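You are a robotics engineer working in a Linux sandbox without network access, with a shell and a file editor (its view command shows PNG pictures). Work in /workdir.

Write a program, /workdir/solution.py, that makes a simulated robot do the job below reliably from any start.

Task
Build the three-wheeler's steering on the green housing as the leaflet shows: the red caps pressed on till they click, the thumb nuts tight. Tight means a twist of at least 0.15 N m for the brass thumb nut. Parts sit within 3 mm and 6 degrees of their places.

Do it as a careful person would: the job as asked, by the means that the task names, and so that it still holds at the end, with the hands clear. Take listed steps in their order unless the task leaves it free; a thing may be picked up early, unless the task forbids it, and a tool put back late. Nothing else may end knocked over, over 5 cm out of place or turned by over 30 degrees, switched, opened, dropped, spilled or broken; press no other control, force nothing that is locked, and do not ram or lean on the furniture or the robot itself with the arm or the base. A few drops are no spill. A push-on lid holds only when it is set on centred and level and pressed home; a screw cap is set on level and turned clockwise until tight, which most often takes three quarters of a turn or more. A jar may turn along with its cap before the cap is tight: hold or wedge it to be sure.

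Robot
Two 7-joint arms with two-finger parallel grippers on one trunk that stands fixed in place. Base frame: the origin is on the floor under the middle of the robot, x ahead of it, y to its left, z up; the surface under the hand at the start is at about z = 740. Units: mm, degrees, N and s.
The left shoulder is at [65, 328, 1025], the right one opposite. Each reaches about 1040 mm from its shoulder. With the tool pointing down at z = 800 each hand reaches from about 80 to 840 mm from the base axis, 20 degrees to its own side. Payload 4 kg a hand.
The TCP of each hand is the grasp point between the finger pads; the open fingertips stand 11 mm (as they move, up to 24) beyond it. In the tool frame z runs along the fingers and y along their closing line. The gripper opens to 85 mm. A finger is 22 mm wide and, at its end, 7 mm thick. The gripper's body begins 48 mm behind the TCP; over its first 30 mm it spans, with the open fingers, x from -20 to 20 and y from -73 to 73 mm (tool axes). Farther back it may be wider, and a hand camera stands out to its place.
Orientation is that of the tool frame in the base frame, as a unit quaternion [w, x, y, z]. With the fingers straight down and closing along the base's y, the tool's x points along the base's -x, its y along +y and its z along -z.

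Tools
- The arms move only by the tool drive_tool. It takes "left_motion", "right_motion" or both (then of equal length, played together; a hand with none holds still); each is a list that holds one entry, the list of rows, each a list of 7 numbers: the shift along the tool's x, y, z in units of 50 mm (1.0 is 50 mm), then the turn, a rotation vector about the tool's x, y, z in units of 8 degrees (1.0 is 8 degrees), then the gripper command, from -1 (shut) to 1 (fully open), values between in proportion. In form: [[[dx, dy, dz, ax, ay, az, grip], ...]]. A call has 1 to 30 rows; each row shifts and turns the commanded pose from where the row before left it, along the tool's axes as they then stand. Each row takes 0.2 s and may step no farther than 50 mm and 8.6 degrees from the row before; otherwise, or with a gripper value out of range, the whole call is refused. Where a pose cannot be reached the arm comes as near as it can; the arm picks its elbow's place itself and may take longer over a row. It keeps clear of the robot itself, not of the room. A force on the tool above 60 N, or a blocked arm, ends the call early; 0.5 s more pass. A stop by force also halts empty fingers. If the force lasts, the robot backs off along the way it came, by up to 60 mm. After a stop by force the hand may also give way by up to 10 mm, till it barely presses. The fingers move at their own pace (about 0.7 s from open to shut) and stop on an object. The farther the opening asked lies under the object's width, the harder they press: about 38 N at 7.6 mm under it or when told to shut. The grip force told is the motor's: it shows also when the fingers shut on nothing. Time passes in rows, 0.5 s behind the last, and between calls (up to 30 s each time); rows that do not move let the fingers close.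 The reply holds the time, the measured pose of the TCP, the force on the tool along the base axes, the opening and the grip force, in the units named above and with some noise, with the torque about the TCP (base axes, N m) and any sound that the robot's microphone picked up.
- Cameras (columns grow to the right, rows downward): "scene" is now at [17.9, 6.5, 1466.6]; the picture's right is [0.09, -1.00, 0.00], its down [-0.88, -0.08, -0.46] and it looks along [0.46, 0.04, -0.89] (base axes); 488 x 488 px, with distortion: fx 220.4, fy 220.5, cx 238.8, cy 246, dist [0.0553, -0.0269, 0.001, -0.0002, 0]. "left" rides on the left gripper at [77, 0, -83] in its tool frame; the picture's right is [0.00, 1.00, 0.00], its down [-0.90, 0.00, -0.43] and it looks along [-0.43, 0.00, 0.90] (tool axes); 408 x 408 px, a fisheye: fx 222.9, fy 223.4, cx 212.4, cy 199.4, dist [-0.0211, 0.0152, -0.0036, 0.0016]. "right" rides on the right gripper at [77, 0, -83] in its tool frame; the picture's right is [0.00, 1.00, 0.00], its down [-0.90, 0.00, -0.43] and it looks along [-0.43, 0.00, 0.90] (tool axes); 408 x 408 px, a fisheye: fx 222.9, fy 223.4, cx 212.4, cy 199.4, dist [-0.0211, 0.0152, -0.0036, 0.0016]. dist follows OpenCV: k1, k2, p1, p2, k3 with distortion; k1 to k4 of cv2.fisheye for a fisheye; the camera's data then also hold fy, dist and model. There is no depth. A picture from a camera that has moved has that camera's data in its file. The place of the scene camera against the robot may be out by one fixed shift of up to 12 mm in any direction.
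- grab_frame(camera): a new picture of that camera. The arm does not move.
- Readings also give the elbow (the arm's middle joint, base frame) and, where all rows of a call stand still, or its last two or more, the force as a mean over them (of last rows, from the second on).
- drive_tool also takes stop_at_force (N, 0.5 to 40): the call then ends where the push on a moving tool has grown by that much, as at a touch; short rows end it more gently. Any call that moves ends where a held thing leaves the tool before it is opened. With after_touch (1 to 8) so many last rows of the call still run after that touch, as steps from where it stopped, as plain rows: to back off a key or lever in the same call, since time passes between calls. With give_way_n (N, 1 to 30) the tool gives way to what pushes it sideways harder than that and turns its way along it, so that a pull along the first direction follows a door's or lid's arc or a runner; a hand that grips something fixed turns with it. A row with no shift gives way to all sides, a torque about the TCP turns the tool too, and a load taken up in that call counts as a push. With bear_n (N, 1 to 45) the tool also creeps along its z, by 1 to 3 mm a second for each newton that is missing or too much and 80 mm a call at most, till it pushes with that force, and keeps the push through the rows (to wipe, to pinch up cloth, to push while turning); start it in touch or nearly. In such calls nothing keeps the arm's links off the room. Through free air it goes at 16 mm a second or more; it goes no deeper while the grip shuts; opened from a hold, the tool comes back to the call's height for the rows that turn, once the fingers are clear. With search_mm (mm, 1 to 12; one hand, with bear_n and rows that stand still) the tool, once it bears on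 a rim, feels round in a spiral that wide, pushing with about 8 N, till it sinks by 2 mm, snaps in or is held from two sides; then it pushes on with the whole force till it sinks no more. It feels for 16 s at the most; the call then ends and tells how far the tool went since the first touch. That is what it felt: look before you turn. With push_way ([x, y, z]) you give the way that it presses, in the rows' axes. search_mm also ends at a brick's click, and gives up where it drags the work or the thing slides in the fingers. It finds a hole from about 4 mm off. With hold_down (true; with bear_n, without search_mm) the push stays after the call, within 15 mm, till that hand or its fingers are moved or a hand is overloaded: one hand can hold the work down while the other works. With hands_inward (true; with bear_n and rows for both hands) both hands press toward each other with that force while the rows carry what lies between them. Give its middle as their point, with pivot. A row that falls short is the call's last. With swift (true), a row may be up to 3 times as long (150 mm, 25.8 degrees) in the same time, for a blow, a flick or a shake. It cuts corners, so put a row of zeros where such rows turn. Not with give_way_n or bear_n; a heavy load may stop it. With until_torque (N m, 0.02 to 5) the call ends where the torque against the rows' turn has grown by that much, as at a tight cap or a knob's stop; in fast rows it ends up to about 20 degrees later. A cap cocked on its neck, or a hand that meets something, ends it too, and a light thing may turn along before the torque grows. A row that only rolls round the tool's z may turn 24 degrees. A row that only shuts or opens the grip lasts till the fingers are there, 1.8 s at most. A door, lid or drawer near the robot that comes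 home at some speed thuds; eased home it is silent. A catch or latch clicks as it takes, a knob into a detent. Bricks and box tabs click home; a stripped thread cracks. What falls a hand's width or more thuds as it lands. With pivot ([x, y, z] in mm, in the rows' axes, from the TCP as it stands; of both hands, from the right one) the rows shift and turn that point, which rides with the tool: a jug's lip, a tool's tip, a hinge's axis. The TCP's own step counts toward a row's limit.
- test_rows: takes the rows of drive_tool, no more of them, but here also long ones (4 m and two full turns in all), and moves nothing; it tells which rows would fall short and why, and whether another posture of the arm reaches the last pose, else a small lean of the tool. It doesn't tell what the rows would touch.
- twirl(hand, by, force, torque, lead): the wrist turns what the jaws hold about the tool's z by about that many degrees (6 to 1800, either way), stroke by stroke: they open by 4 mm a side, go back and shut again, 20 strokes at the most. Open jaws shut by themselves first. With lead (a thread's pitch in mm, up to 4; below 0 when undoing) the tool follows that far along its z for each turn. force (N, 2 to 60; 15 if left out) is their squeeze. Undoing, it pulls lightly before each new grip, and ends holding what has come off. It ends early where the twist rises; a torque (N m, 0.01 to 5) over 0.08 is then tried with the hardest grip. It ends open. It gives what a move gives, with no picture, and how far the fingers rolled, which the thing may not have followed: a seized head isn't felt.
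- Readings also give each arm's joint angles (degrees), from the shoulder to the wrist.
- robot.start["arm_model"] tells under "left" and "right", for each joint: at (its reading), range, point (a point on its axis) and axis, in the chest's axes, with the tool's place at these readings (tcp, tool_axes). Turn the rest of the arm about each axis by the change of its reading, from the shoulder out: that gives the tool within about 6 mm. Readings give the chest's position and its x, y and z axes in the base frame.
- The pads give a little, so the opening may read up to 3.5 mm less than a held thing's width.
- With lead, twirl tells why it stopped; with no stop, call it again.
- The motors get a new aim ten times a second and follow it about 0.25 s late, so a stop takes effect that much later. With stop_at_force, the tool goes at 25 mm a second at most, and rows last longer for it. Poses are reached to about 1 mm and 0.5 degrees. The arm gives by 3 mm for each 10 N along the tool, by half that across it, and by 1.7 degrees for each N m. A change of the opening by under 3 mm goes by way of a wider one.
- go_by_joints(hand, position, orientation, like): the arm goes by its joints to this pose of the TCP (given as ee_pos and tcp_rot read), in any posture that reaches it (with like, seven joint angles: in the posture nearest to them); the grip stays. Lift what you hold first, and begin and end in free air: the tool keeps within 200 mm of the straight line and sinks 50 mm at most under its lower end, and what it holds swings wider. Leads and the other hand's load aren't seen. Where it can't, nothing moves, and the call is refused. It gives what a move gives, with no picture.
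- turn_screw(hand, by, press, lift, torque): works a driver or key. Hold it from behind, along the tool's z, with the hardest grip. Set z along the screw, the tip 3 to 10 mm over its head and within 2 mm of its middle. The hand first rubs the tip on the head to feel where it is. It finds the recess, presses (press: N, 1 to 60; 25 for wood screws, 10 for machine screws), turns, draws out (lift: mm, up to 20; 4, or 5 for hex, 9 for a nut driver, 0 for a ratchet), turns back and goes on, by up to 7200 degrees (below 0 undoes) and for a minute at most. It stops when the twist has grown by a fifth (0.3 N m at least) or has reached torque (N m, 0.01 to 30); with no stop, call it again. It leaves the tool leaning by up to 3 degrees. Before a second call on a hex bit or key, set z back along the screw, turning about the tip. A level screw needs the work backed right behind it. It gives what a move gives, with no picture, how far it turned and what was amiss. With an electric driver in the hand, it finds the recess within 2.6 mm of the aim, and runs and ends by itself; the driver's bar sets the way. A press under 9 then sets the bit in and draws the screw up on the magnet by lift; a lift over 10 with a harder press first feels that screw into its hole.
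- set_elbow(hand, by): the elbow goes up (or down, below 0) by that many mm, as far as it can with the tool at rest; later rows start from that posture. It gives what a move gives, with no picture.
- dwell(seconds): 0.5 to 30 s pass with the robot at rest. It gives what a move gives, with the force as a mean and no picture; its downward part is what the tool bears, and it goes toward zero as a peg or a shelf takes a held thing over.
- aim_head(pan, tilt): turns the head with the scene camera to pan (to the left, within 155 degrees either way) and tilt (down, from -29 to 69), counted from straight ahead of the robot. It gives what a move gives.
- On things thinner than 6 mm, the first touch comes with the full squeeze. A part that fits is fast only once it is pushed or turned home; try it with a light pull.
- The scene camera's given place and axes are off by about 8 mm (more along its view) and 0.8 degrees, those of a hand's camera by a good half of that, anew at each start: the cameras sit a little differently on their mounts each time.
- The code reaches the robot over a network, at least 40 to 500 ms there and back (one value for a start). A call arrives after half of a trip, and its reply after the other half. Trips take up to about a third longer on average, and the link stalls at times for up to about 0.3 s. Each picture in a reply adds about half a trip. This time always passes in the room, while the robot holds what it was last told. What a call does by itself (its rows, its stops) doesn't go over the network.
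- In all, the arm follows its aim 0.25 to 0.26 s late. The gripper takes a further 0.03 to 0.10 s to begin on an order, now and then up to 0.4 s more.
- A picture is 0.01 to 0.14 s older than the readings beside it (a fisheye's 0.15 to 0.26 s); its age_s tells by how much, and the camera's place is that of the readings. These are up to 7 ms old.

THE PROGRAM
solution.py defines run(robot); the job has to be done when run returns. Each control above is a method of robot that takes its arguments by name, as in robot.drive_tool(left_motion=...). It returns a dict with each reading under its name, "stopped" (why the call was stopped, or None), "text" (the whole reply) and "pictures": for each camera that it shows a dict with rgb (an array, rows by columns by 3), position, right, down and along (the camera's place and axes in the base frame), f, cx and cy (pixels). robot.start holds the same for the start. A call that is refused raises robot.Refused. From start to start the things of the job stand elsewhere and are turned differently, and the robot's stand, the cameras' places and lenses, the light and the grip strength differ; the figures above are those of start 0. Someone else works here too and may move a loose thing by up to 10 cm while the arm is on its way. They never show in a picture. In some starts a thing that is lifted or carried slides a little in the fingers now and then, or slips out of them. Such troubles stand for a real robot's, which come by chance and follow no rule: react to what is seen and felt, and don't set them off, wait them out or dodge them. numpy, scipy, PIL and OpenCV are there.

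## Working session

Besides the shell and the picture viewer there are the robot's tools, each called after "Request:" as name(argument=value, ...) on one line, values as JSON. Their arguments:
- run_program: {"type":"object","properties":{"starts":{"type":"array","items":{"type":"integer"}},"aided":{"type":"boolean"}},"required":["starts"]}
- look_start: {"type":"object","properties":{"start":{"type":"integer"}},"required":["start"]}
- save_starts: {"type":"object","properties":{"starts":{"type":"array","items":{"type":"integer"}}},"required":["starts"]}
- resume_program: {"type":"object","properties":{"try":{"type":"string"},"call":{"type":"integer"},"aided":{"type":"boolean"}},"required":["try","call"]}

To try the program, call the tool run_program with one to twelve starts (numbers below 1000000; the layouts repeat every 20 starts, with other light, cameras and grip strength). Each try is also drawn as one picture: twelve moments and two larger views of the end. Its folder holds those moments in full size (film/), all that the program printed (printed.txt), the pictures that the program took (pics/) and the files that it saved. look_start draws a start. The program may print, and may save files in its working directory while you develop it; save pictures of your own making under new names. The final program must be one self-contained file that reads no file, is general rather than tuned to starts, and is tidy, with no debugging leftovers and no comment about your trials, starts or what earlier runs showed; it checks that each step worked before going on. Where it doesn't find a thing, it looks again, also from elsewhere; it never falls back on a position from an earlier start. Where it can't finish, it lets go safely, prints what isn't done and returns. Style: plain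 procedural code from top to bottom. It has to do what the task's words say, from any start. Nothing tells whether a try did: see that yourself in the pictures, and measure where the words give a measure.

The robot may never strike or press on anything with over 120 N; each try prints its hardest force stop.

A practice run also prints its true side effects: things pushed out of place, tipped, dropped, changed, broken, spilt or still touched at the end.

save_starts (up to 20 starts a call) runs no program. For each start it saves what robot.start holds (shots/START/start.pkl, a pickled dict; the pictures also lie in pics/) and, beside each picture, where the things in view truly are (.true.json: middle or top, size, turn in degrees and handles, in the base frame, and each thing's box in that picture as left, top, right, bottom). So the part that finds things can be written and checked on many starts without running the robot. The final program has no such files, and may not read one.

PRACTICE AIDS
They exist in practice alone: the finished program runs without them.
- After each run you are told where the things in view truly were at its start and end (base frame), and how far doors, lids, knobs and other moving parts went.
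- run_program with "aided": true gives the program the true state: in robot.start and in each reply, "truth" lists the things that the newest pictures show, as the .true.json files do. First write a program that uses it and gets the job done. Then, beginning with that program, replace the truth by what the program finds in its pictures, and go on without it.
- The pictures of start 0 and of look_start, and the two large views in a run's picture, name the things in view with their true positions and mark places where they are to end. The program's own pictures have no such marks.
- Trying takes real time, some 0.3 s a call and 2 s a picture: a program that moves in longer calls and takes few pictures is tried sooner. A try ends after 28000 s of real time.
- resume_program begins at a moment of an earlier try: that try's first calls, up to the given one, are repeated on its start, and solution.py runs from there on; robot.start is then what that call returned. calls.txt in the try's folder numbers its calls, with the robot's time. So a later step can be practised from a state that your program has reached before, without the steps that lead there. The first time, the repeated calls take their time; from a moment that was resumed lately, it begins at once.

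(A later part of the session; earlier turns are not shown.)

```bash
cd /workdir; cat src/p7*; 
```

```text
# ---------------------------------------------------------------- picking and putting down

IN_HAND = np.array([0.8, 0.5, 0.25, 0.5, 1.5, 0.7])
SLID = np.array([0.35, 0.5, 4, 0.7, 4, 1])
SEATED = np.array([2, 2, 1.5, 3, 3, 6])


def carried(part, arm):
    """Bring the held part's pose up to date with the hand, and give it."""
    part.pose = tool_pose(arm) @ part.hold
    return part.pose


def right_wheel(part, move):
    """Close the fingers that straddle a leaning wheel, moving the hand so that the wheel's foot can stay put."""
    arm, count = move.arm, int((move.begun.width - 18) / 3.4)
    feet = [min(apply(pose, part.looks[0][1].points), key=lambda point: point[2]) for pose in (move.pose, carried(part, arm))]
    path = [shifted(arm.aim, share * (feet[0] - feet[1])) for share in np.linspace(0, 1, count)]
    drive(arm, path, openings=np.linspace(move.begun.width - 3, 18, count).tolist())


def pick(part, move):
    """Close the fingers on the part, a little deeper after a miss; False if it has moved or is not gripped as planned."""
    arm, width = move.arm, move.begun.width
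    tool = move.pose @ move.begun.pose
    arm.opening = opening = min(width + hand_room(tool, width, surroundings(part))[0], 85)
    if not travel(arm, backed(tool, APPROACH)):
        note("no travel")  #D
        return False
    found = fit([take_view(arm)], part.looks, part.pose, screens(part), [2, 2, 0, 0, 0, 2])
    change = found.pose[:3, 3] - part.pose[:3, 3]
    note("recheck", found.share, found.evidence, change)  #D
    if (found.evidence < -3 and found.share < 0.28) or np.linalg.norm(change) > 4:
        return False
    deeper = 1.2 * (part.misses % 3)
    tool = shifted(tool, change / 2 - deeper * Z)
    settle(arm, backed(tool, APPROACH - 6), 0.8)
    if feel(arm, (APPROACH - 6) * tool[:3, 2]) or distance(tool_pose(arm), tool) < 3:
        settle(arm, tool)
        off = apply(inverse(tool_pose(arm)), tool[:3, 3] + deeper * Z)
        part.hold = shifted(inverse(move.grasp.pose), off * [1, 0, 1])
        if move.begun is not move.grasp:
            right_wheel(part, move)
        set_fingers(arm, 0)
    note("gripped", opening_of(arm), width, apply(inverse(arm.aim), tool_pose(arm)[:3, 3]))  #D
    if holding(arm) and abs(opening_of(arm) - move.grasp.width) < 3.5:
        part.misses = 0
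        return True
    part.pose, part.misses = move.pose, part.misses + 1
    let_go(arm, opening)
    return False


def let_go(arm, opening):
    set_fingers(arm, opening)
    drive(arm, [backed(arm.aim, 25), within_reach(arm, backed(arm.aim, APPROACH))], 5, stop_at_force=15)


def lift(part, arm):
    """Raise the gripped part clear of where it lay, first drawing it out from under any overhang."""
    pose, things = carried(part, arm), surroundings(part)
    starts = [45 * (gap(part.solid, pose, *thing) < 1) for thing in things]
    ways = [np.zeros(3)] + [turn(Z, a) @ X * far for far in (10, 20, 35, 55) for a in range(180, 540, 30)]
    load = [(part.solid, shifted(pose, 3 * Z))] + [(solid, shifted(arm.aim, 3 * Z)) for solid in hand_solids(opening_of(arm))]
    for way in ways:
        if (all(gap(part.solid, shifted(pose, way + z * Z), *thing, 130 * Z) > 0.9 for z, thing in zip(starts, things))
                and all(gap(*one, *thing, way) > min(gap(*one, *thing), 1) - 0.5 for one in load for thing in things)):
            if way.any():
                note("draw out", way)  #D
                feel(arm, 3 * Z, 12)
                feel(arm, way, 12)
            break
    on_pin = gap(part.solid, pose, FITTINGS, state.housing) < 0
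    feel(arm, (max(part.entry + 4, 25) if on_pin else 25) * Z, 15, 5)
    return holding(arm)


def measure_hold(part, view):
    """Fit the part's pose in the fingers, where it may have slid down or turned; False if it is not there."""
    expected, things, closing = view.tool @ part.hold, screens(part), view.tool[:3, 1]
    level = unit(np.cross(closing, Z))
    axes = np.array([level, closing, np.cross(level, closing)]).T
    scale = 3 if is_large(part) else 1
    found = fit([view], part.looks, expected, things, scale * IN_HAND, (4, 3, 2, 2), axes)
    guesses = [shifted(expected, -down * axes[:, 2]) for down in (0, 3, 7)]
    if part.name == "knuckle":
        wheel = fit([view], part.looks[:1], expected, things, scale * SLID, (16, 12, 8, 4), axes)
        guesses += sorted((rolled(part, wheel.pose, roll) for roll in range(0, 360, 10)),
                          key=lambda pose: -body_match(part, [view], pose, things))[:4]
    slid = max((fit([view], part.looks, guess, things, scale * SLID, (4 * scale, 4, 3, 2, 2), axes) for guess in guesses),
               key=by_evidence)
    note("hold", found.share, found.evidence, delta(view.tool, expected, found.pose), "slid", slid.share, slid.evidence, delta(view.tool, expected, slid.pose))  #D
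    sunk = expected[2, 3] - slid.pose[2, 3] > 1.7 and angle(expected, slid.pose) < 60
    if slid.share > found.share + (0.15 if not sunk else 0.07 if is_large(part) else -0.05):
        found = slid
    if found.share > 0.4:
        part.hold = inverse(view.tool) @ found.pose
    part.pose = view.tool @ part.hold
    mark(view, part)  #D
    return found.share > 0.15


def put_down(part, arm, move):
    """Put the held part down as the move has it, or else just as it hangs, on the nearest free spot in reach."""
    pose, middle = carried(part, arm), middle_of(part)
    spots = sorted(free_spots(part), key=lambda spot: np.linalg.norm(spot - middle))
    rests = [move.rest @ move.turn] if move else []
    rests += [shifted(pose, spot - [*middle[:2], lowest(part, pose)]) for spot in spots]
    tools = [shifted(rest @ inverse(part.hold), 25 * Z) for rest in rests]
    for tool in [tool for tool in tools if np.isfinite(strain(arm, tool))][:2]:
        if not holding(arm) or travel(arm, tool, part):
            break
    if holding(arm):
        set_down(part, arm)


def set_down(part, arm):
    """Lower the held part until it rests on whatever is under it, and let go."""
    for _ in range(3):
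        height = lowest(part, carried(part, arm)) - TABLE_Z
        feel(arm, -(height + 6) * Z, 3, 2)
        if clearance(part.solid, carried(part, arm), surroundings(part)) < 12:
            break
    note("set down", part.pose[:3, 3], clearance(part.solid, part.pose, surroundings(part)))  #D
    let_go(arm, opening_of(arm) + max(hand_room(shifted(arm.aim, Z), opening_of(arm), surroundings(part))[0], 5))


# ---------------------------------------------------------------- fitting parts

def move_housing(pose):
    for part in state.parts:
        if part.fitted:
            part.pose = pose @ inverse(state.housing) @ part.pose
    state.housing = pose


def track_housing(views):
    """The housing has some play in its cradle: measure it anew, more freely if it seems shifted or tipped."""
    things = [(solid, pose) for solid, pose in screens() if solid is not DECK]
    found = fit(views, HOUSING_LOOKS, state.housing, things, [2, 2, 0, 0, 0, 1.5])
    for tip in (0, 0.5) if found.share < 0.75 else ():
        moved = fit(views, HOUSING_LOOKS, state.housing, things, [10, 10, tip, tip, tip, 5], (20, 14, 8, 4, 3, 2, 2))
        note("HOUSING:", found.share, moved.share, delta(np.eye(4), np.eye(4), moved.pose))  #D
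        found = moved if moved.share > found.share + 0.12 else found
    note("housing", found.share, found.evidence, delta(np.eye(4), np.eye(4), found.pose))  #D
    if found.share > 0.45:
        move_housing(found.pose)


def reseat_housing():
    """If the housing rides on its cradle's front stop, push it back with the fingertips until it drops in."""
    x, y, z = apply(state.housing, DECK.points[:, 0].min() * X)
    if z < 2.5:
        return
    note("RESEAT:", x, y, z)  #D
    arm = nearest_arm([x, y, z])
    arm.opening = 20.0
    tool = pose_of([x - 17, y, fingertip(20) - 1.5], turn(Y, 180))
    if travel(arm, backed(tool, 30)):
        settle(arm, backed(tool, 25))
        feel(arm, -25 * Z)
        feel(arm, (-80 - x) * X, 6, 1)
        feel(arm, -6 * X)
        let_go(arm, 20)
        move_housing(np.eye(4))
        track_housing([look(arm, (0, 0, 0), 210, -arm.side * heading, 55) for heading in (60, 150, 240)])


def track_pins(views):
    """Measure the fitted knuckles, which swing freely, and give the tips of their pins."""
    tips = []
    for part in named("knuckle"):
        found = fit(views, part.looks, part.pose, screens(part), [6, 1.5, 0.3, 1, 0.7, 8], (8, 6, 4, 3, 2, 2))
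        part.pose = found.pose if found.share > 0.45 else part.pose
        pin = fit(views, part.looks[:0:-1], part.pose, screens(part), [0.7, 0.7, 0, 0, 0, 1], (2, 2))
        tips.append(apply(pin.pose, [-50, 0, 29]))
        note("pin", found.share, apply(inverse(state.housing) @ part.pose, [-50, 0, 29]), pin.share, pin.evidence, apply(inverse(state.housing), tips[-1]))  #D
    return tips


def track_rod(views):
    """Measure the fitted rod, which has some play along its length, and give its pose."""
    part = named("rod")[0]
    found = fit(views, part.looks, state.housing @ part.goal, screens(part), [0.3, 2, 0.2, 0, 0, 0.2], (4, 3, 2, 2))
    note("rod at", found.share, found.evidence, delta(np.eye(4), state.housing @ part.goal, found.pose))  #D
    if found.share > 0.45:
        part.pose = found.pose
    return part.pose


def aim_for(part, arm):
    """Measure the held part and its place in one picture, and give the pose it has to reach, if it is seen."""
    carried(part, arm)
    view = take_view(arm)
    track_housing([view])
    if not measure_hold(part, view):
        return None
    goal = state.housing @ part.goal
    if part.name == "rod":
        state.pins = track_pins([view])
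    if part.name == "cap":
        goal[:2, 3] = apply(track_rod([view]), part.goal[1, 3] * Y)[:2]
    return goal


def lower(part, arm, goal, start, force=4.0):
    """Line the part up `start` above the goal and lower it until it touches; gives the height left."""
    settle(arm, shifted(goal, start * Z) @ inverse(part.hold))
    feel(arm, -(start + 3) * Z, force, 1.5)
    note("lowered", delta(np.eye(4), goal, carried(part, arm)), state.reading[arm.name + "_ft_force"], state.reading["stopped"] is not None)  #D
    return carried(part, arm)[2, 3] - goal[2, 3]


def thread_rod(part, arm, goal):
    """Hook one eye over its pin, draw that knuckle along till the other eye meets its pin, and level the rod."""
    offsets = [apply(inverse(goal), tip)[1] - 68 * side for tip, side in zip(state.pins, SIDES)]
    first = int(abs(offsets[1]) > abs(offsets[0]))
    side = SIDES[first]
    along = unit((state.pins[0] - state.pins[1]) * [1, 1, 0])
    level = np.array([np.cross(along, Z), along, Z]).T
    tilted = level @ turn(X, -4 * side)
    hooked = pose_of([*state.pins[first][:2], goal[2, 3] + part.entry - 2], tilted) @ pose_of(-68 * side * Y)
    if lower(part, arm, hooked, 5, 2.5) > 0.3:
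        return False
    middle = state.pins[1 - first] + 68 * side * along
    settle(arm, pose_of([*middle[:2], goal[2, 3] + part.entry], tilted) @ inverse(part.hold))
    tool = pose_of([*middle[:2], goal[2, 3] + part.entry - 3], level) @ inverse(part.hold)
    drive(arm, [arm.aim @ inverse(tool_pose(arm)) @ tool], 0.6, stop_at_force=2.5)
    note("levelled", delta(np.eye(4), goal, carried(part, arm)), state.reading[arm.name + "_ft_force"], state.reading[arm.name + "_wrist_torque"], state.reading["stopped"] is not None)  #D
    return carried(part, arm)[2, 3] < goal[2, 3] + part.entry - 1


def seat(part, arm, goal):
    """Lower the held part into its place, feeling round for it where it catches; True if it went home."""
    if part.name == "rod" and not thread_rod(part, arm, goal):
        return False
    height = lower(part, arm, goal, part.entry + (-2.5 if part.name == "rod" else 2.5))
    if part.short + 1 < height < part.entry - 3:
        press(arm, 18 if part.name == "cap" else 8, height - part.short)
    if carried(part, arm)[2, 3] - goal[2, 3] > part.short + 1.8 and not heard("snap"):
        press(arm, 15 if part.name == "cap" else 10, search_mm=3)
        note("searched", delta(np.eye(4), goal, carried(part, arm)))  #D
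    x, y, height = carried(part, arm)[:3, 3] - goal[:3, 3] - part.short * Z
    if not holding(arm) or height > 5.5 or np.hypot(x, y) > (2.2 if part.name == "block" else 5):
        return False
    return heard("snap") or (height < 1.8 and part.name not in ("cap", "nut")) or caught(arm)


def caught(arm):
    """Whether the held part resists a small push to the side, as it does on a pin or in a slot."""
    start = arm.aim
    free = feel(arm, 4 * X, 4, 0.7)
    drive(arm, [start], 2)
    note("caught", not free)  #D
    return not free


def heard(sound):
    return any(sound in line for line in state.sounds)


def click_home(arm):
    """Press the cap until it is heard to click, but no harder once anything pops loose."""
    for force in (12, 22, 35):
        if not heard("snap") and not heard("pop"):
            press(arm, force)
    return heard("snap")


def tighten(part, arm):
    """Twirl the nut down its stud, gripped anew on the stud's axis, until it takes the full twist."""
    stud = state.housing @ part.goal
    for _ in range(6):
        set_fingers(arm, 34)
        roll = stud[:3, :3].T @ arm.aim[:3, :3]
        settle(arm, stud @ pose_of((fingertip(24) - 0.5) * Z, up_turn(-roll[:, 2]) @ roll), 0.5)
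        set_fingers(arm, 0)
        if abs(opening_of(arm) - 24) > 3:
            return False
        press(arm, 6)
        state.reading = state.robot.twirl(hand=arm.name, by=1080, force=20, torque=0.25, lead=1.0)
        arm.aim, arm.opening = tool_pose(arm), opening_of(arm)
        note("twirled", tool_pose(arm)[:3, 3] - stud[:3, 3], state.reading.get("fingers rolled"))  #D
        if "rose to the torque" in (state.reading["stopped"] or ""):
            return True
    return False


def insert(part, arm):
    """Bring the held part to its place, fix it there and let go; False if it would not go in."""
    above = shifted(state.housing @ part.goal, (part.entry + 14) * Z)
    state.sounds.clear()
    done = False
    if travel(arm, above @ inverse(part.hold), part):
        for attempt in range(5):
            goal = aim_for(part, arm)
            if goal is None:
                break
            goal = shifted(goal, turn(Z, 90 * attempt) @ X * 0.7 * (attempt > 0))
            done = seat(part, arm, goal) and (part.name != "cap" or click_home(arm))
            if done or not holding(arm):
                break
            feel(arm, (above[2, 3] - carried(part, arm)[2, 3]) * Z, 20)
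    if not done:
        return False
    done = part.name != "nut" or tighten(part, arm)
    width = opening_of(arm)
    let_go(arm, width + max(hand_room(shifted(arm.aim, Z), width, surroundings(part))[0], 4.5))
    part.pose, part.fast = goal, done and part.name in ("cap", "nut")
    for other in named("knuckle") if part.name == "rod" else ():
        other.pose = state.housing @ other.goal
    return done


def place_views(part, sides=((50, 55), (110, 75), (250, 60)), views=()):
    """Views of a part's place, with each camera's place corrected by the housing's outline."""
    arm = max(state.arms.values(), key=lambda one: distance(one.aim, one.home))
    place = (state.housing @ part.goal)[:3, 3]
    views = [*views, *(look(arm, place, 175, -arm.side * heading, pitch) for heading, pitch in sides)]
    track_housing(views)
    things = [(solid, pose) for solid, pose in screens() if solid is not DECK]
    for view in views:
        found = fit([view], HOUSING_LOOKS, state.housing, things, [1, 1, 0.5, 0.2, 0.2, 0.3], (3, 2, 2))
        view.pose = state.housing @ inverse(found.pose) @ view.pose
        view.eye = view.pose[:3, 3]
    return views


def sits_right(part, views):
    """Whether these views of the part's place, or else two more, show it sitting there."""
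    for margin in (0.8, 1):
        if margin == 1:
            views = place_views(part, ((180, 45), (90, 40)), views)
        goal = state.housing @ part.goal
        found = fit(views, part.looks, goal, screens(part), SEATED)
        part.pose = found.pose
        tilt = np.degrees(np.arccos(min(part.pose[2, 2], 1)))
        note("sits", found.share, found.evidence, delta(np.eye(4), goal, part.pose))  #D
        [mark(view, part) for view in views]  #D
        if found.share > 0.45 and distance(part.pose, goal) < 3 * margin and tilt < 6 * margin and angle(part.pose, goal) < 12:
            return part.name != "knuckle" or right_way_round(part, views)
    return False


def amiss(part, views, margin):
    """Whether these views show that a fitted part has left its place."""
    found = fit(views, part.looks, part.pose, screens(part), SEATED)
    return found.evidence < -12 or distance(found.pose, state.housing @ part.goal) > margin


def check_work(part, inserted):
    """Check that a part just put in sits right, and that none fitted before has left its place."""
    views, earlier = place_views(part), [other for other in state.parts if other.fitted]
    part.fitted = inserted and sits_right(part, views)
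    for other in earlier:
        if amiss(other, views, 6.5):
            other.fitted = not amiss(other, place_views(other), 4.5)
            note("DOUBT:", other.name, other.fitted)  #D
```

```bash
cd /workdir; cat src/p6*; cat src/p2*
```

```text
# ---------------------------------------------------------------- choosing grasps

APPROACH = 55.0
REGRASP_COST = 4.0
PADS_BELOW = {"plate": 12, "bush": 6, "cap": 5, "nut": 3}
SPOTS = ([(x, y) for x in (-175, -215, -260) for y in range(-400, 401, 100)]
         + [(15, y * s) for y in (180, 290, 470) for s in SIDES])


def reach_costs(arm, tools, lean=73, back=APPROACH):
    """How awkward each tool pose is for this arm; infinite if out of reach or leaning over too far."""
    leans = np.degrees(np.arccos(np.clip(-tools[..., 2, 2], -1, 1)))
    worst = strain(arm, np.array([tools, pose_of(25 * Z) @ tools, tools @ pose_of(-back * Z)])).max(0)
    return np.where(leans > lean, np.inf, 3 * worst ** 2 + (leans / 45) ** 2)


def hand_room(tool, width, things):
    """How much wider than `width` the fingers can open on their way to this pose, and the cost of the tightness."""
    way = -APPROACH * tool[:3, 2]
    hard = [(solid, pose) for solid, pose in things if not any(solid is cloth for cloth in state.cloth)]
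    behind = clearance(hand_solids(width)[2], tool, things, way) - 6
    for spare, cost in ((16, 0), (9, 0.4), (4.5, 1.5)) if behind > 0 else ():
        fingers, links, _ = hand_solids(width + spare + 1)
        room = min(behind, clearance(fingers, tool, hard, way))
        if room > 0.3:
            room = min(room, clearance(links, tool, things, way) - 1.5, clearance(fingers, shifted(tool, way), hard, 90 * Z))
        if room > 0.3:
            return spare, cost + max(0, 1 - room / 4)
    return 0, np.inf


def grasp_costs(grasps, poses, things, **limits):
    """The cost of each grasp of a part in each pose, as [pose, hand, grasp]."""
    tools = np.asarray(poses)[:, None] @ [grasp.pose for grasp in grasps]
    costs = np.stack([reach_costs(arm, tools, **limits) for arm in state.arms.values()], 1) + [grasp.cost / 2 for grasp in grasps]
    for p, g in np.argwhere(np.isfinite(costs.min(1))):
        costs[p, :, g] += hand_room(tools[p, g], grasps[g].width, things)[1]
    return costs


def askew(grasp, by):
    """A deep wheel grasp begun this many degrees out of the wheel's plane: the squeeze then rights the wheel."""
    depth, skew = 37.3 - DEEP_GRIP, np.radians(by)
    width = 12 + 12 / np.cos(skew) + (depth + 12 * skew) * np.tan(skew)
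    way = np.sign(grasp.pose[1, 1] * grasp.pose[1, 3])
    change = turned_about(np.eye(4), (fingertip(24) - depth) * Z, turn(X, way * by))
    change = change @ pose_of([0, way * (width / 2 - 12), 12 * skew + fingertip(24) - fingertip(width)])
    return new_grasp(grasp.pose @ change, width, grasp.cost + 1.4 + (by / 21) ** 2 if grasp.kind == "deep" else np.inf)


def ways_to_pick(part):
    """The part's like poses, each with the grasps as they are begun, and their costs."""
    poses, things = part.pose @ part.turns, surroundings(part)
    ways, costs = [(pose, part.grasps) for pose in poses], [grasp_costs(part.grasps, poses, things)]
    for by in (12, 24, 36) if part.name == "knuckle" else ():
        ways.append((part.pose, [askew(grasp, by) for grasp in part.grasps]))
        costs.append(grasp_costs(ways[-1][1], poses, things))
    return ways, np.vstack(costs)


def free_spots(part):
    space = solid_of(cylinder(0, 0, radius_of(part) + 8, 4, 90, 12))
    things = [thing for thing in surroundings(part) if thing[0] is not TABLE]
    spots = [np.array([*spot, ground(spot)]) for spot in SPOTS]
    return [spot for spot in spots if clearance(space, pose_of(spot), things) > 3]


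def resting_places(part):
    """Poses in which the part could be put down on free ground, with the likely cost of each grasp there."""
    spots, bare_table, poses, costs = free_spots(part), [(TABLE, pose_of(-TABLE_Z * Z))], [], []
    ups = unit([[1, 0, 0.15], [0, 0.195, 1], [0, 0.23, -1]]) if part.name == "rod" else part.rests
    for up in ups if spots else []:
        rest = pose_of(rotation=up_turn(up))
        x, y, _ = apply(rest, part.looks[0][1].middles[0])
        rest = shifted(rest, [-x, -y, PADS_BELOW.get(part.name, 0) - lowest(part, rest)])
        tools = (rest @ part.turns)[:, None] @ [grasp.pose for grasp in part.grasps]
        moves = np.array([pose_of(spot, turn(Z, yaw)) for spot in spots for yaw in range(0, 360, 30)])
        table = np.full((len(moves), 2, len(part.grasps)), np.inf)
        for t, g in np.argwhere(tools[..., 2, 2] < -0.28):
            cost = part.grasps[g].cost / 2 + hand_room(tools[t, g], part.grasps[g].width, bare_table)[1]
            for a, arm in enumerate(state.arms.values()):
                table[:, a, g] = np.minimum(table[:, a, g], cost + reach_costs(arm, moves @ tools[t, g]))
        poses += list(moves @ rest)
        costs += list(table)
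    return poses, np.array(costs)


def best_move(part, here, at_end, onward=0, rest=None):
    """The cheapest hand and grasp, from their costs here and for each of the part's like poses at the end."""
    totals = here + at_end + onward
    t, a, g = np.unravel_index(totals.argmin(), totals.shape)
    return SimpleNamespace(arm=state.arms[SIDES[a]], grasp=part.grasps[g], choice=(a, g), cost=totals.min(),
                           rest=rest, turn=part.turns[t])


def by_way_of_table(part, here, there, limit):
    """The first move of the best way to the goal with up to three new grasps; None if none is cheaper than `limit`."""
    places, costs = resting_places(part)
    things, checked = surroundings(part), {}
    while places and len(checked) < 400:
        onward = there
        for _ in range(3):
            again = (costs + onward).min(1) + REGRASP_COST
            via = costs + again.min(1)[:, None, None]
            onward = np.minimum(there, via.min(0))
        n, a, g = np.unravel_index((here + via).argmin(), via.shape)
        if here[a, g] + via[n, a, g] >= limit:
            break
        unchecked = [k for k in (g, again[n].argmin()) if (n, k) not in checked]
        if not unchecked:
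            only = np.where(np.arange(len(part.grasps)) == g, again[n].min(), np.inf)
            return best_move(part, here, checked[n, g], only, places[n])
        for k in unchecked:
            checked[n, k] = grasp_costs([part.grasps[k]], places[n] @ part.turns, things)
            costs[n, :, k] = checked[n, k].min(0)[:, 0] - 0.3
    return None


def route(part, here, aside):
    """The best hand and grasp, given their costs here, and where to take the part with them.

    That is its place on the housing if one grasp will do, else a better pose on the table.
    """
    goals = shifted(state.housing @ part.goal, part.short * Z) @ part.turns
    at_goal = grasp_costs(part.grasps, goals, surroundings(part), lean=part.lean, back=25)
    at_goal[..., [grasp.kind == "makeshift" for grasp in part.grasps]] = np.inf
    move = best_move(part, here, at_goal, np.inf if aside else 0)
    if move.cost > here.min() + at_goal.min() + REGRASP_COST:
        move = by_way_of_table(part, here, at_goal.min(0), move.cost) or move
    return move if np.isfinite(move.cost) else None


def plan(part, aside=False):
    """The part's best next move from where it lies; None if no hand can get at it."""
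    ways, picks = ways_to_pick(part)
    move = route(part, picks.min(0), aside)
    if move:
        move.pose, begun = ways[picks[(slice(None), *move.choice)].argmin()]
        move.begun = begun[move.choice[1]]
    elif part.grasps[-1].kind != "makeshift" and part.name != "knuckle":
        usual = part.grasps
        part.grasps = usual + makeshift(part)
        move = plan(part, aside)
        note("makeshift", move is not None)  #D
        part.grasps = usual
    return move


def replan(part, arm, grasp, aside):
    """The best move for the held part, as it now sits in the fingers."""
    part.grasps.append(new_grasp(inverse(part.hold), grasp.width, 0, grasp.kind))
    here = np.full((2, len(part.grasps)), np.inf)
    here[SIDES.index(arm.side), -1] = 0
    move = route(part, here, aside)
    part.grasps.pop()
    return move


# ---------------------------------------------------------------- the parts

def new_grasp(pose, width, cost, kind="plain"):
    """A grasp, as the tool's pose in the part's frame, the width gripped and how little it is liked."""
    return SimpleNamespace(pose=pose, width=width, cost=cost, kind=kind)


def grasps_at(tip, approach, closing, width, cost=0.0, kind="plain"):
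    """The two grasps, camera to either side, that put the middle of the fingertips at this point."""
    place = np.asarray(tip, float) - approach * fingertip(width)
    return [new_grasp(pose_of(place, np.array([np.cross(y, approach), y, approach]).T), width, cost, kind)
            for y in (closing, -closing)]


def makeshift(part):
    """The part's spare grasps, and all tipped sideways, slid across or made shallower: good only for fetching it."""
    changes = [turned_about(np.eye(4), 19 * Z, turn(X, tip)) for tip in (0, 13, -13)]
    changes += [pose_of([x, 0, z]) for x, z in ((8, 0), (-8, 0), (0, -3), (8, -3), (-8, -3))]
    return clear_of(part.solid, [new_grasp(grasp.pose @ change, grasp.width, grasp.cost + 11 - 2 * (k == 0), "makeshift")
                                 for grasps, count in ((part.grasps, 8), (part.spare, 3)) for grasp in grasps
                                 for k, change in enumerate(changes[:count])])


def leaning_grasps(closing, width, floors, leans, slides=(0,), inset=4.0, cost=0.0):
    """Grasps from above, leaning about the closing line, whose pads reach down to one of the floors."""
    grasps = []
    for lean in sorted({s * lean for lean in leans for s in SIDES}):
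        approach, across = turn(closing, lean) @ -Z, np.cross(closing, Z)
        edge = 11 * np.sign(lean) * turn(closing, lean) @ across
        corner = np.sign(lean) * np.interp(abs(lean), (0, 15, 45), (11, inset, 0)) * across
        for rank, floor in enumerate(floors):
            for slide in slides:
                grasps += grasps_at(corner + floor * Z + slide * across - edge, approach, closing, width,
                                    cost + abs(lean) / 30 + 0.4 * rank + abs(slide) / 8)
    return grasps


def lying_grasps(up, closing, width, floor, leans=(0, 15), at=0):
    """Grasps from above, centred `at` along the part's axis, for a part that lies with this direction up."""
    frame = pose_of(at * Z, up_turn(up).T)
    return [new_grasp(frame @ grasp.pose, width, grasp.cost + 2)
            for grasp in leaning_grasps(up_turn(up) @ closing, width, (floor,), leans)]


def toppled_grasps(radius, height, waist, corners):
    """Grasps for a round part that lies on its side or on its head; `waist` is the middle of its widest piece.

    Those at 45 degrees turn it over by a quarter; their pads reach out to `corners`, given as (x, z).
    """
    grasps = (lying_grasps(X, Y, 2 * radius, -5.5, at=waist) + lying_grasps(X, Z, height, -3, (0,))
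              + lying_grasps(-Z, Y, 2 * radius, 1 - height / 2))
    for x, z in corners:
        approach = unit([1, 0, np.sign(z)])
        grasps += grasps_at([x, 0, z] - 11 * approach, approach, Y, 2 * radius, 1.5)
    return grasps


def slid_along(grasps, offsets):
    return [new_grasp(shifted(grasp.pose, y * Y), grasp.width, grasp.cost + abs(y) / 20)
            for grasp in grasps for y in sorted({s * y for y in offsets for s in SIDES})]


def clear_of(solid, grasps):
    """The grasps whose open hand does not touch the part itself."""
    return [grasp for grasp in grasps
            if all(gap(piece, grasp.pose, solid, np.eye(4)) > 1 for piece in hand_solids(grasp.width + 10))]


def new_part(name, looks, solid, goal, entry, grasps, rests, turns, lean, short=0, spare=()):
    """A part, as its colours with their outlines, its bulk and its place on the housing.

    It begins to go in `entry` above that place, held at most `lean` from the vertical, and is
    let go `short` of it. `rests` are its directions that can point up when it lies loose,
    `turns` leave it the same. The `spare` grasps are for getting it out of a tight spot.
    """
    return SimpleNamespace(name=name, looks=looks, solid=solid, goal=pose_of(goal), entry=entry, lean=lean, short=short,
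                           grasps=clear_of(solid, grasps), rests=rests, turns=np.array([pose_of(rotation=r) for r in turns]),
                           spare=spare, pose=None, hold=None, misses=0, tries=[], fast=False, fitted=False)


HALF_TURNS = [np.eye(3), turn(Z, 180), turn(X, 180), turn(Y, 180)]
SPINS = [turn(Z, a) for a in range(0, 360, 15)]
DEEP_GRIP = 12


def reflector():
    grasps = (leaning_grasps(Y, 40, (0.5, 4), (0, 15, 30), inset=6)
              + leaning_grasps(X, 7, (0.5, 4), (0, 15, 30, 45), (0, 10, -10), 9, cost=0.3)
              + lying_grasps(X, Y, 40, -2.7) + lying_grasps(X, Z, 28, -2.7, (0, 15, 30))
              + lying_grasps(Y, X, 7, 0, (0, 30)) + lying_grasps(Y, Z, 28, 0, (0, 30)))
    for height in (6, 9):
        approach = unit([1, 0, -1])
        grasps += grasps_at([2.5, 0, height] - 11 * unit([1, 0, 1]), approach, Y, 40, 5)
    return new_part("reflector", [("orange", solid_of(bevelled(3.35, 19.6, 13.8)))],
                    solid_of(box(-3.5, 3.5, -20, 20, -14, 14)), (-77.7, 0, 14), 12, grasps, (Z, X, Y), HALF_TURNS, 35)


def block(side):
    grasps = (leaning_grasps(Y, 26, (0.5,), (0, 15, 30, 45), (0, 5, -5), 7)
              + leaning_grasps(X, 16, (0.5,), (0, 15, 30, 45), (0, 5, -5, 10.5, -10.5), 9) + lying_grasps(Y, X, 16, 0))
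    return new_part("block", [("yellow", solid_of(bevelled(7.75, 12.7, 7.75)))],
                    solid_of(box(-8, 8, -13, 13, -8, 8)), (-50, 18 * side, 8), 7, grasps, (Z, Y),
                    [turn(Y, a) @ half for a in (0, 90) for half in HALF_TURNS], 47)


def bush(side):
    grasps = leaning_grasps(Y, 20.5, (-7, -1.2), (0, 15, 45), inset=3) + grasps_at(3 * X, X, Z, 4, 4)
    return new_part("bush", [("silver", solid_of(cylinder(0, 0, 10.2, -1.9, 1.9)))],
                    solid_of(cylinder(0, 0, 10.3, -2, 2, 12)), (0, 68 * side, 2), 42, grasps, (Z, X),
                    [flip @ spin for flip in HALF_TURNS[::2] for spin in SPINS], 20, 6)


def knuckle(side):
    wheel = tyre(48 * side, 12)
    body = [cylinder(0, 0, 10.7, 0.2, 23.8), cylinder(0, 12, 6.8, 8 * side, 38 * side, 16)[:, [0, 2, 1]],
            np.vstack([cylinder(-50.2, 0, 6.7, 6.8, 13.9), box(-9, -8, -6.7, 6.7, 6.8, 13.9)])]
    pin = cylinder(-50, 0, 3, 14, 28, 12)
    grasps = []
    for around in range(0, 360, 15):
        outward, sideways = turn(Y, around) @ Z, turn(Z, around) @ X
        for radius, cost, kind in ((DEEP_GRIP, 0, "deep"), (22, 0.5, "plain")):
            grasps += grasps_at([0, 48 * side, 12] + radius * outward, -outward, Y, 24, cost, kind)
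        if sideways[1] * side < -0.1:
            grasps += grasps_at(12 * Z - 9 * sideways, -sideways, Z, 24, 2)
            for x, y in ((-29, 0), (-19, -2 * side)):
                grasps += grasps_at([x, y, 10.3] - 5 * sideways, -sideways, Z, 7, 2)
    rests = [unit(up) * [1, side, 1] for up in ([0, 57, 82], [-58, 57, 58], [-78, 63, 0], [-58, 57, -58], [0, 57, -82], -Y)]
    return new_part("knuckle", [("pink", solid_of(wheel)), ("black", solid_of(*body)), ("silver", solid_of(pin))],
                    solid_of(wheel[::2], *body, pin), (0, 68 * side, 4), 38, grasps, rests, [np.eye(3)], 62)


def rod():
    tongue = np.vstack([box(-6, 6, -4, 4, -12, 0), box(-6, 6, -2.7, 2.7, -14.8, 0)])
    lumps = [box(-6.7, 6.7, -62, 62, 0, 5), box(-4.6, 4.6, -13.8, 13.8, 5, 20), tongue,
             cylinder(0, 68, 9, -0.2, 5.2), cylinder(0, -68, 9, -0.2, 5.2)]
    grasps = (leaning_grasps(X, 10, (7,), (0, 15, 30, 45), inset=9, cost=8)
              + leaning_grasps(Y, 28, (7, 10), (0, 15, 30, 45), inset=5))
    for lean, x, z, width in ((45, 4.6, 9.2, 28), (90, -0.8, 17.5, 28), (105, -2.8, 20.5, 28), (135, -1, -9.5, 8)):
        for s in SIDES:
            grasps += grasps_at([x * s, 0, z], turn(Y, lean * s) @ -Z, Y, width, 3)
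    bar = (lying_grasps(Z, X, 13.4, -3, (0, 30), 2.5) + lying_grasps(-Z, X, 13.4, -3, (0, 30), 2.5)
           + lying_grasps(X, Z, 5, -2.5, (0, 30), 2.5))
    return new_part("rod", [("silver", solid_of(*lumps))], solid_of(*lumps), (-50, 0, 18), 15, grasps,
                    (Z, X, unit([1, 0, -0.29]), -Z), HALF_TURNS[:2], 47, spare=slid_along(bar, (28, 45)))


def cap(side):
    grasps = leaning_grasps(Y, 15, (-4, -2), (0, 15, 45)) + toppled_grasps(7.5, 12, 0, ((6.3, -9.5), (10.8, 5)))
    return new_part("cap", [("red", solid_of(cylinder(0, 0, 7.2, -5.9, 5)))],
                    solid_of(cylinder(0, 0, 7.4, -6, 6, 12)), (-50, 68 * side, 29), 10, grasps, (Z, X, -Z), SPINS, 7)


def plate():
    grasps = leaning_grasps(X, 32, (-8, -2.8), (0, 15, 30, 45), inset=10)
    grasps += leaning_grasps(X, 32, (-7.5, -2.8), (0, 15, 30), (20, -20), 10, cost=8)
    spare = lying_grasps(Z, X, 32, -2.8, (0, 25, 45)) + lying_grasps(X, Z, 8, 4, (0, 30))
    return new_part("plate", [("blue", solid_of(bevelled(15.8, 81.7, 4.2)))],
                    solid_of(box(-16, 16, -82, 82, -4, 4)), (0, 0, 32.7), 18.5, grasps,
                    (Z, X), HALF_TURNS, 47, spare=slid_along(spare, (0, 40, 68)))


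def nut(side):
    lumps = [cylinder(0, 0, 12.2, -2.2, 6.3), cylinder(0, 0, 7, -6.3, -2.2)]
    grasps = leaning_grasps(Y, 24, (-5,), (0, 15, 45)) + toppled_grasps(12, 12.6, 2, ((11, -7), (13.5, 5.3)))
    return new_part("nut", [("brass", solid_of(*lumps))], solid_of(*lumps), (0, 32 * side, 43), 10.5, grasps,
                    (Z, X, -Z), SPINS, 7, 6)


def leaflet_order():
    return [reflector(), *map(block, SIDES), *map(bush, SIDES), *map(knuckle, SIDES), rod(),
            *map(cap, SIDES), plate(), *map(nut, SIDES)]


def named(name):
    return [part for part in state.parts if part.name == name]


def is_large(part):
    return np.ptp(part.solid.points) > 60


def middle_of(part):
    return apply(part.pose, part.looks[0][1].middles[0])


def radius_of(part):
    return np.linalg.norm(part.solid.points - part.looks[0][1].middles[0], axis=1).max()


def lowest(part, pose):
    return apply(pose, part.solid.points)[:, 2].min()


def ground(place):
    """The height of what would bear a small thing put down here."""
    top = TABLE_Z
    for bounds in np.vstack([BOARD.bounds, DECK.bounds]):
        height = bounds[BEARINGS[:, 2].argmax()]
        if (BEARINGS @ [place[0], place[1], height - 1] <= bounds).all():
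            top = max(top, height)
    return top
```

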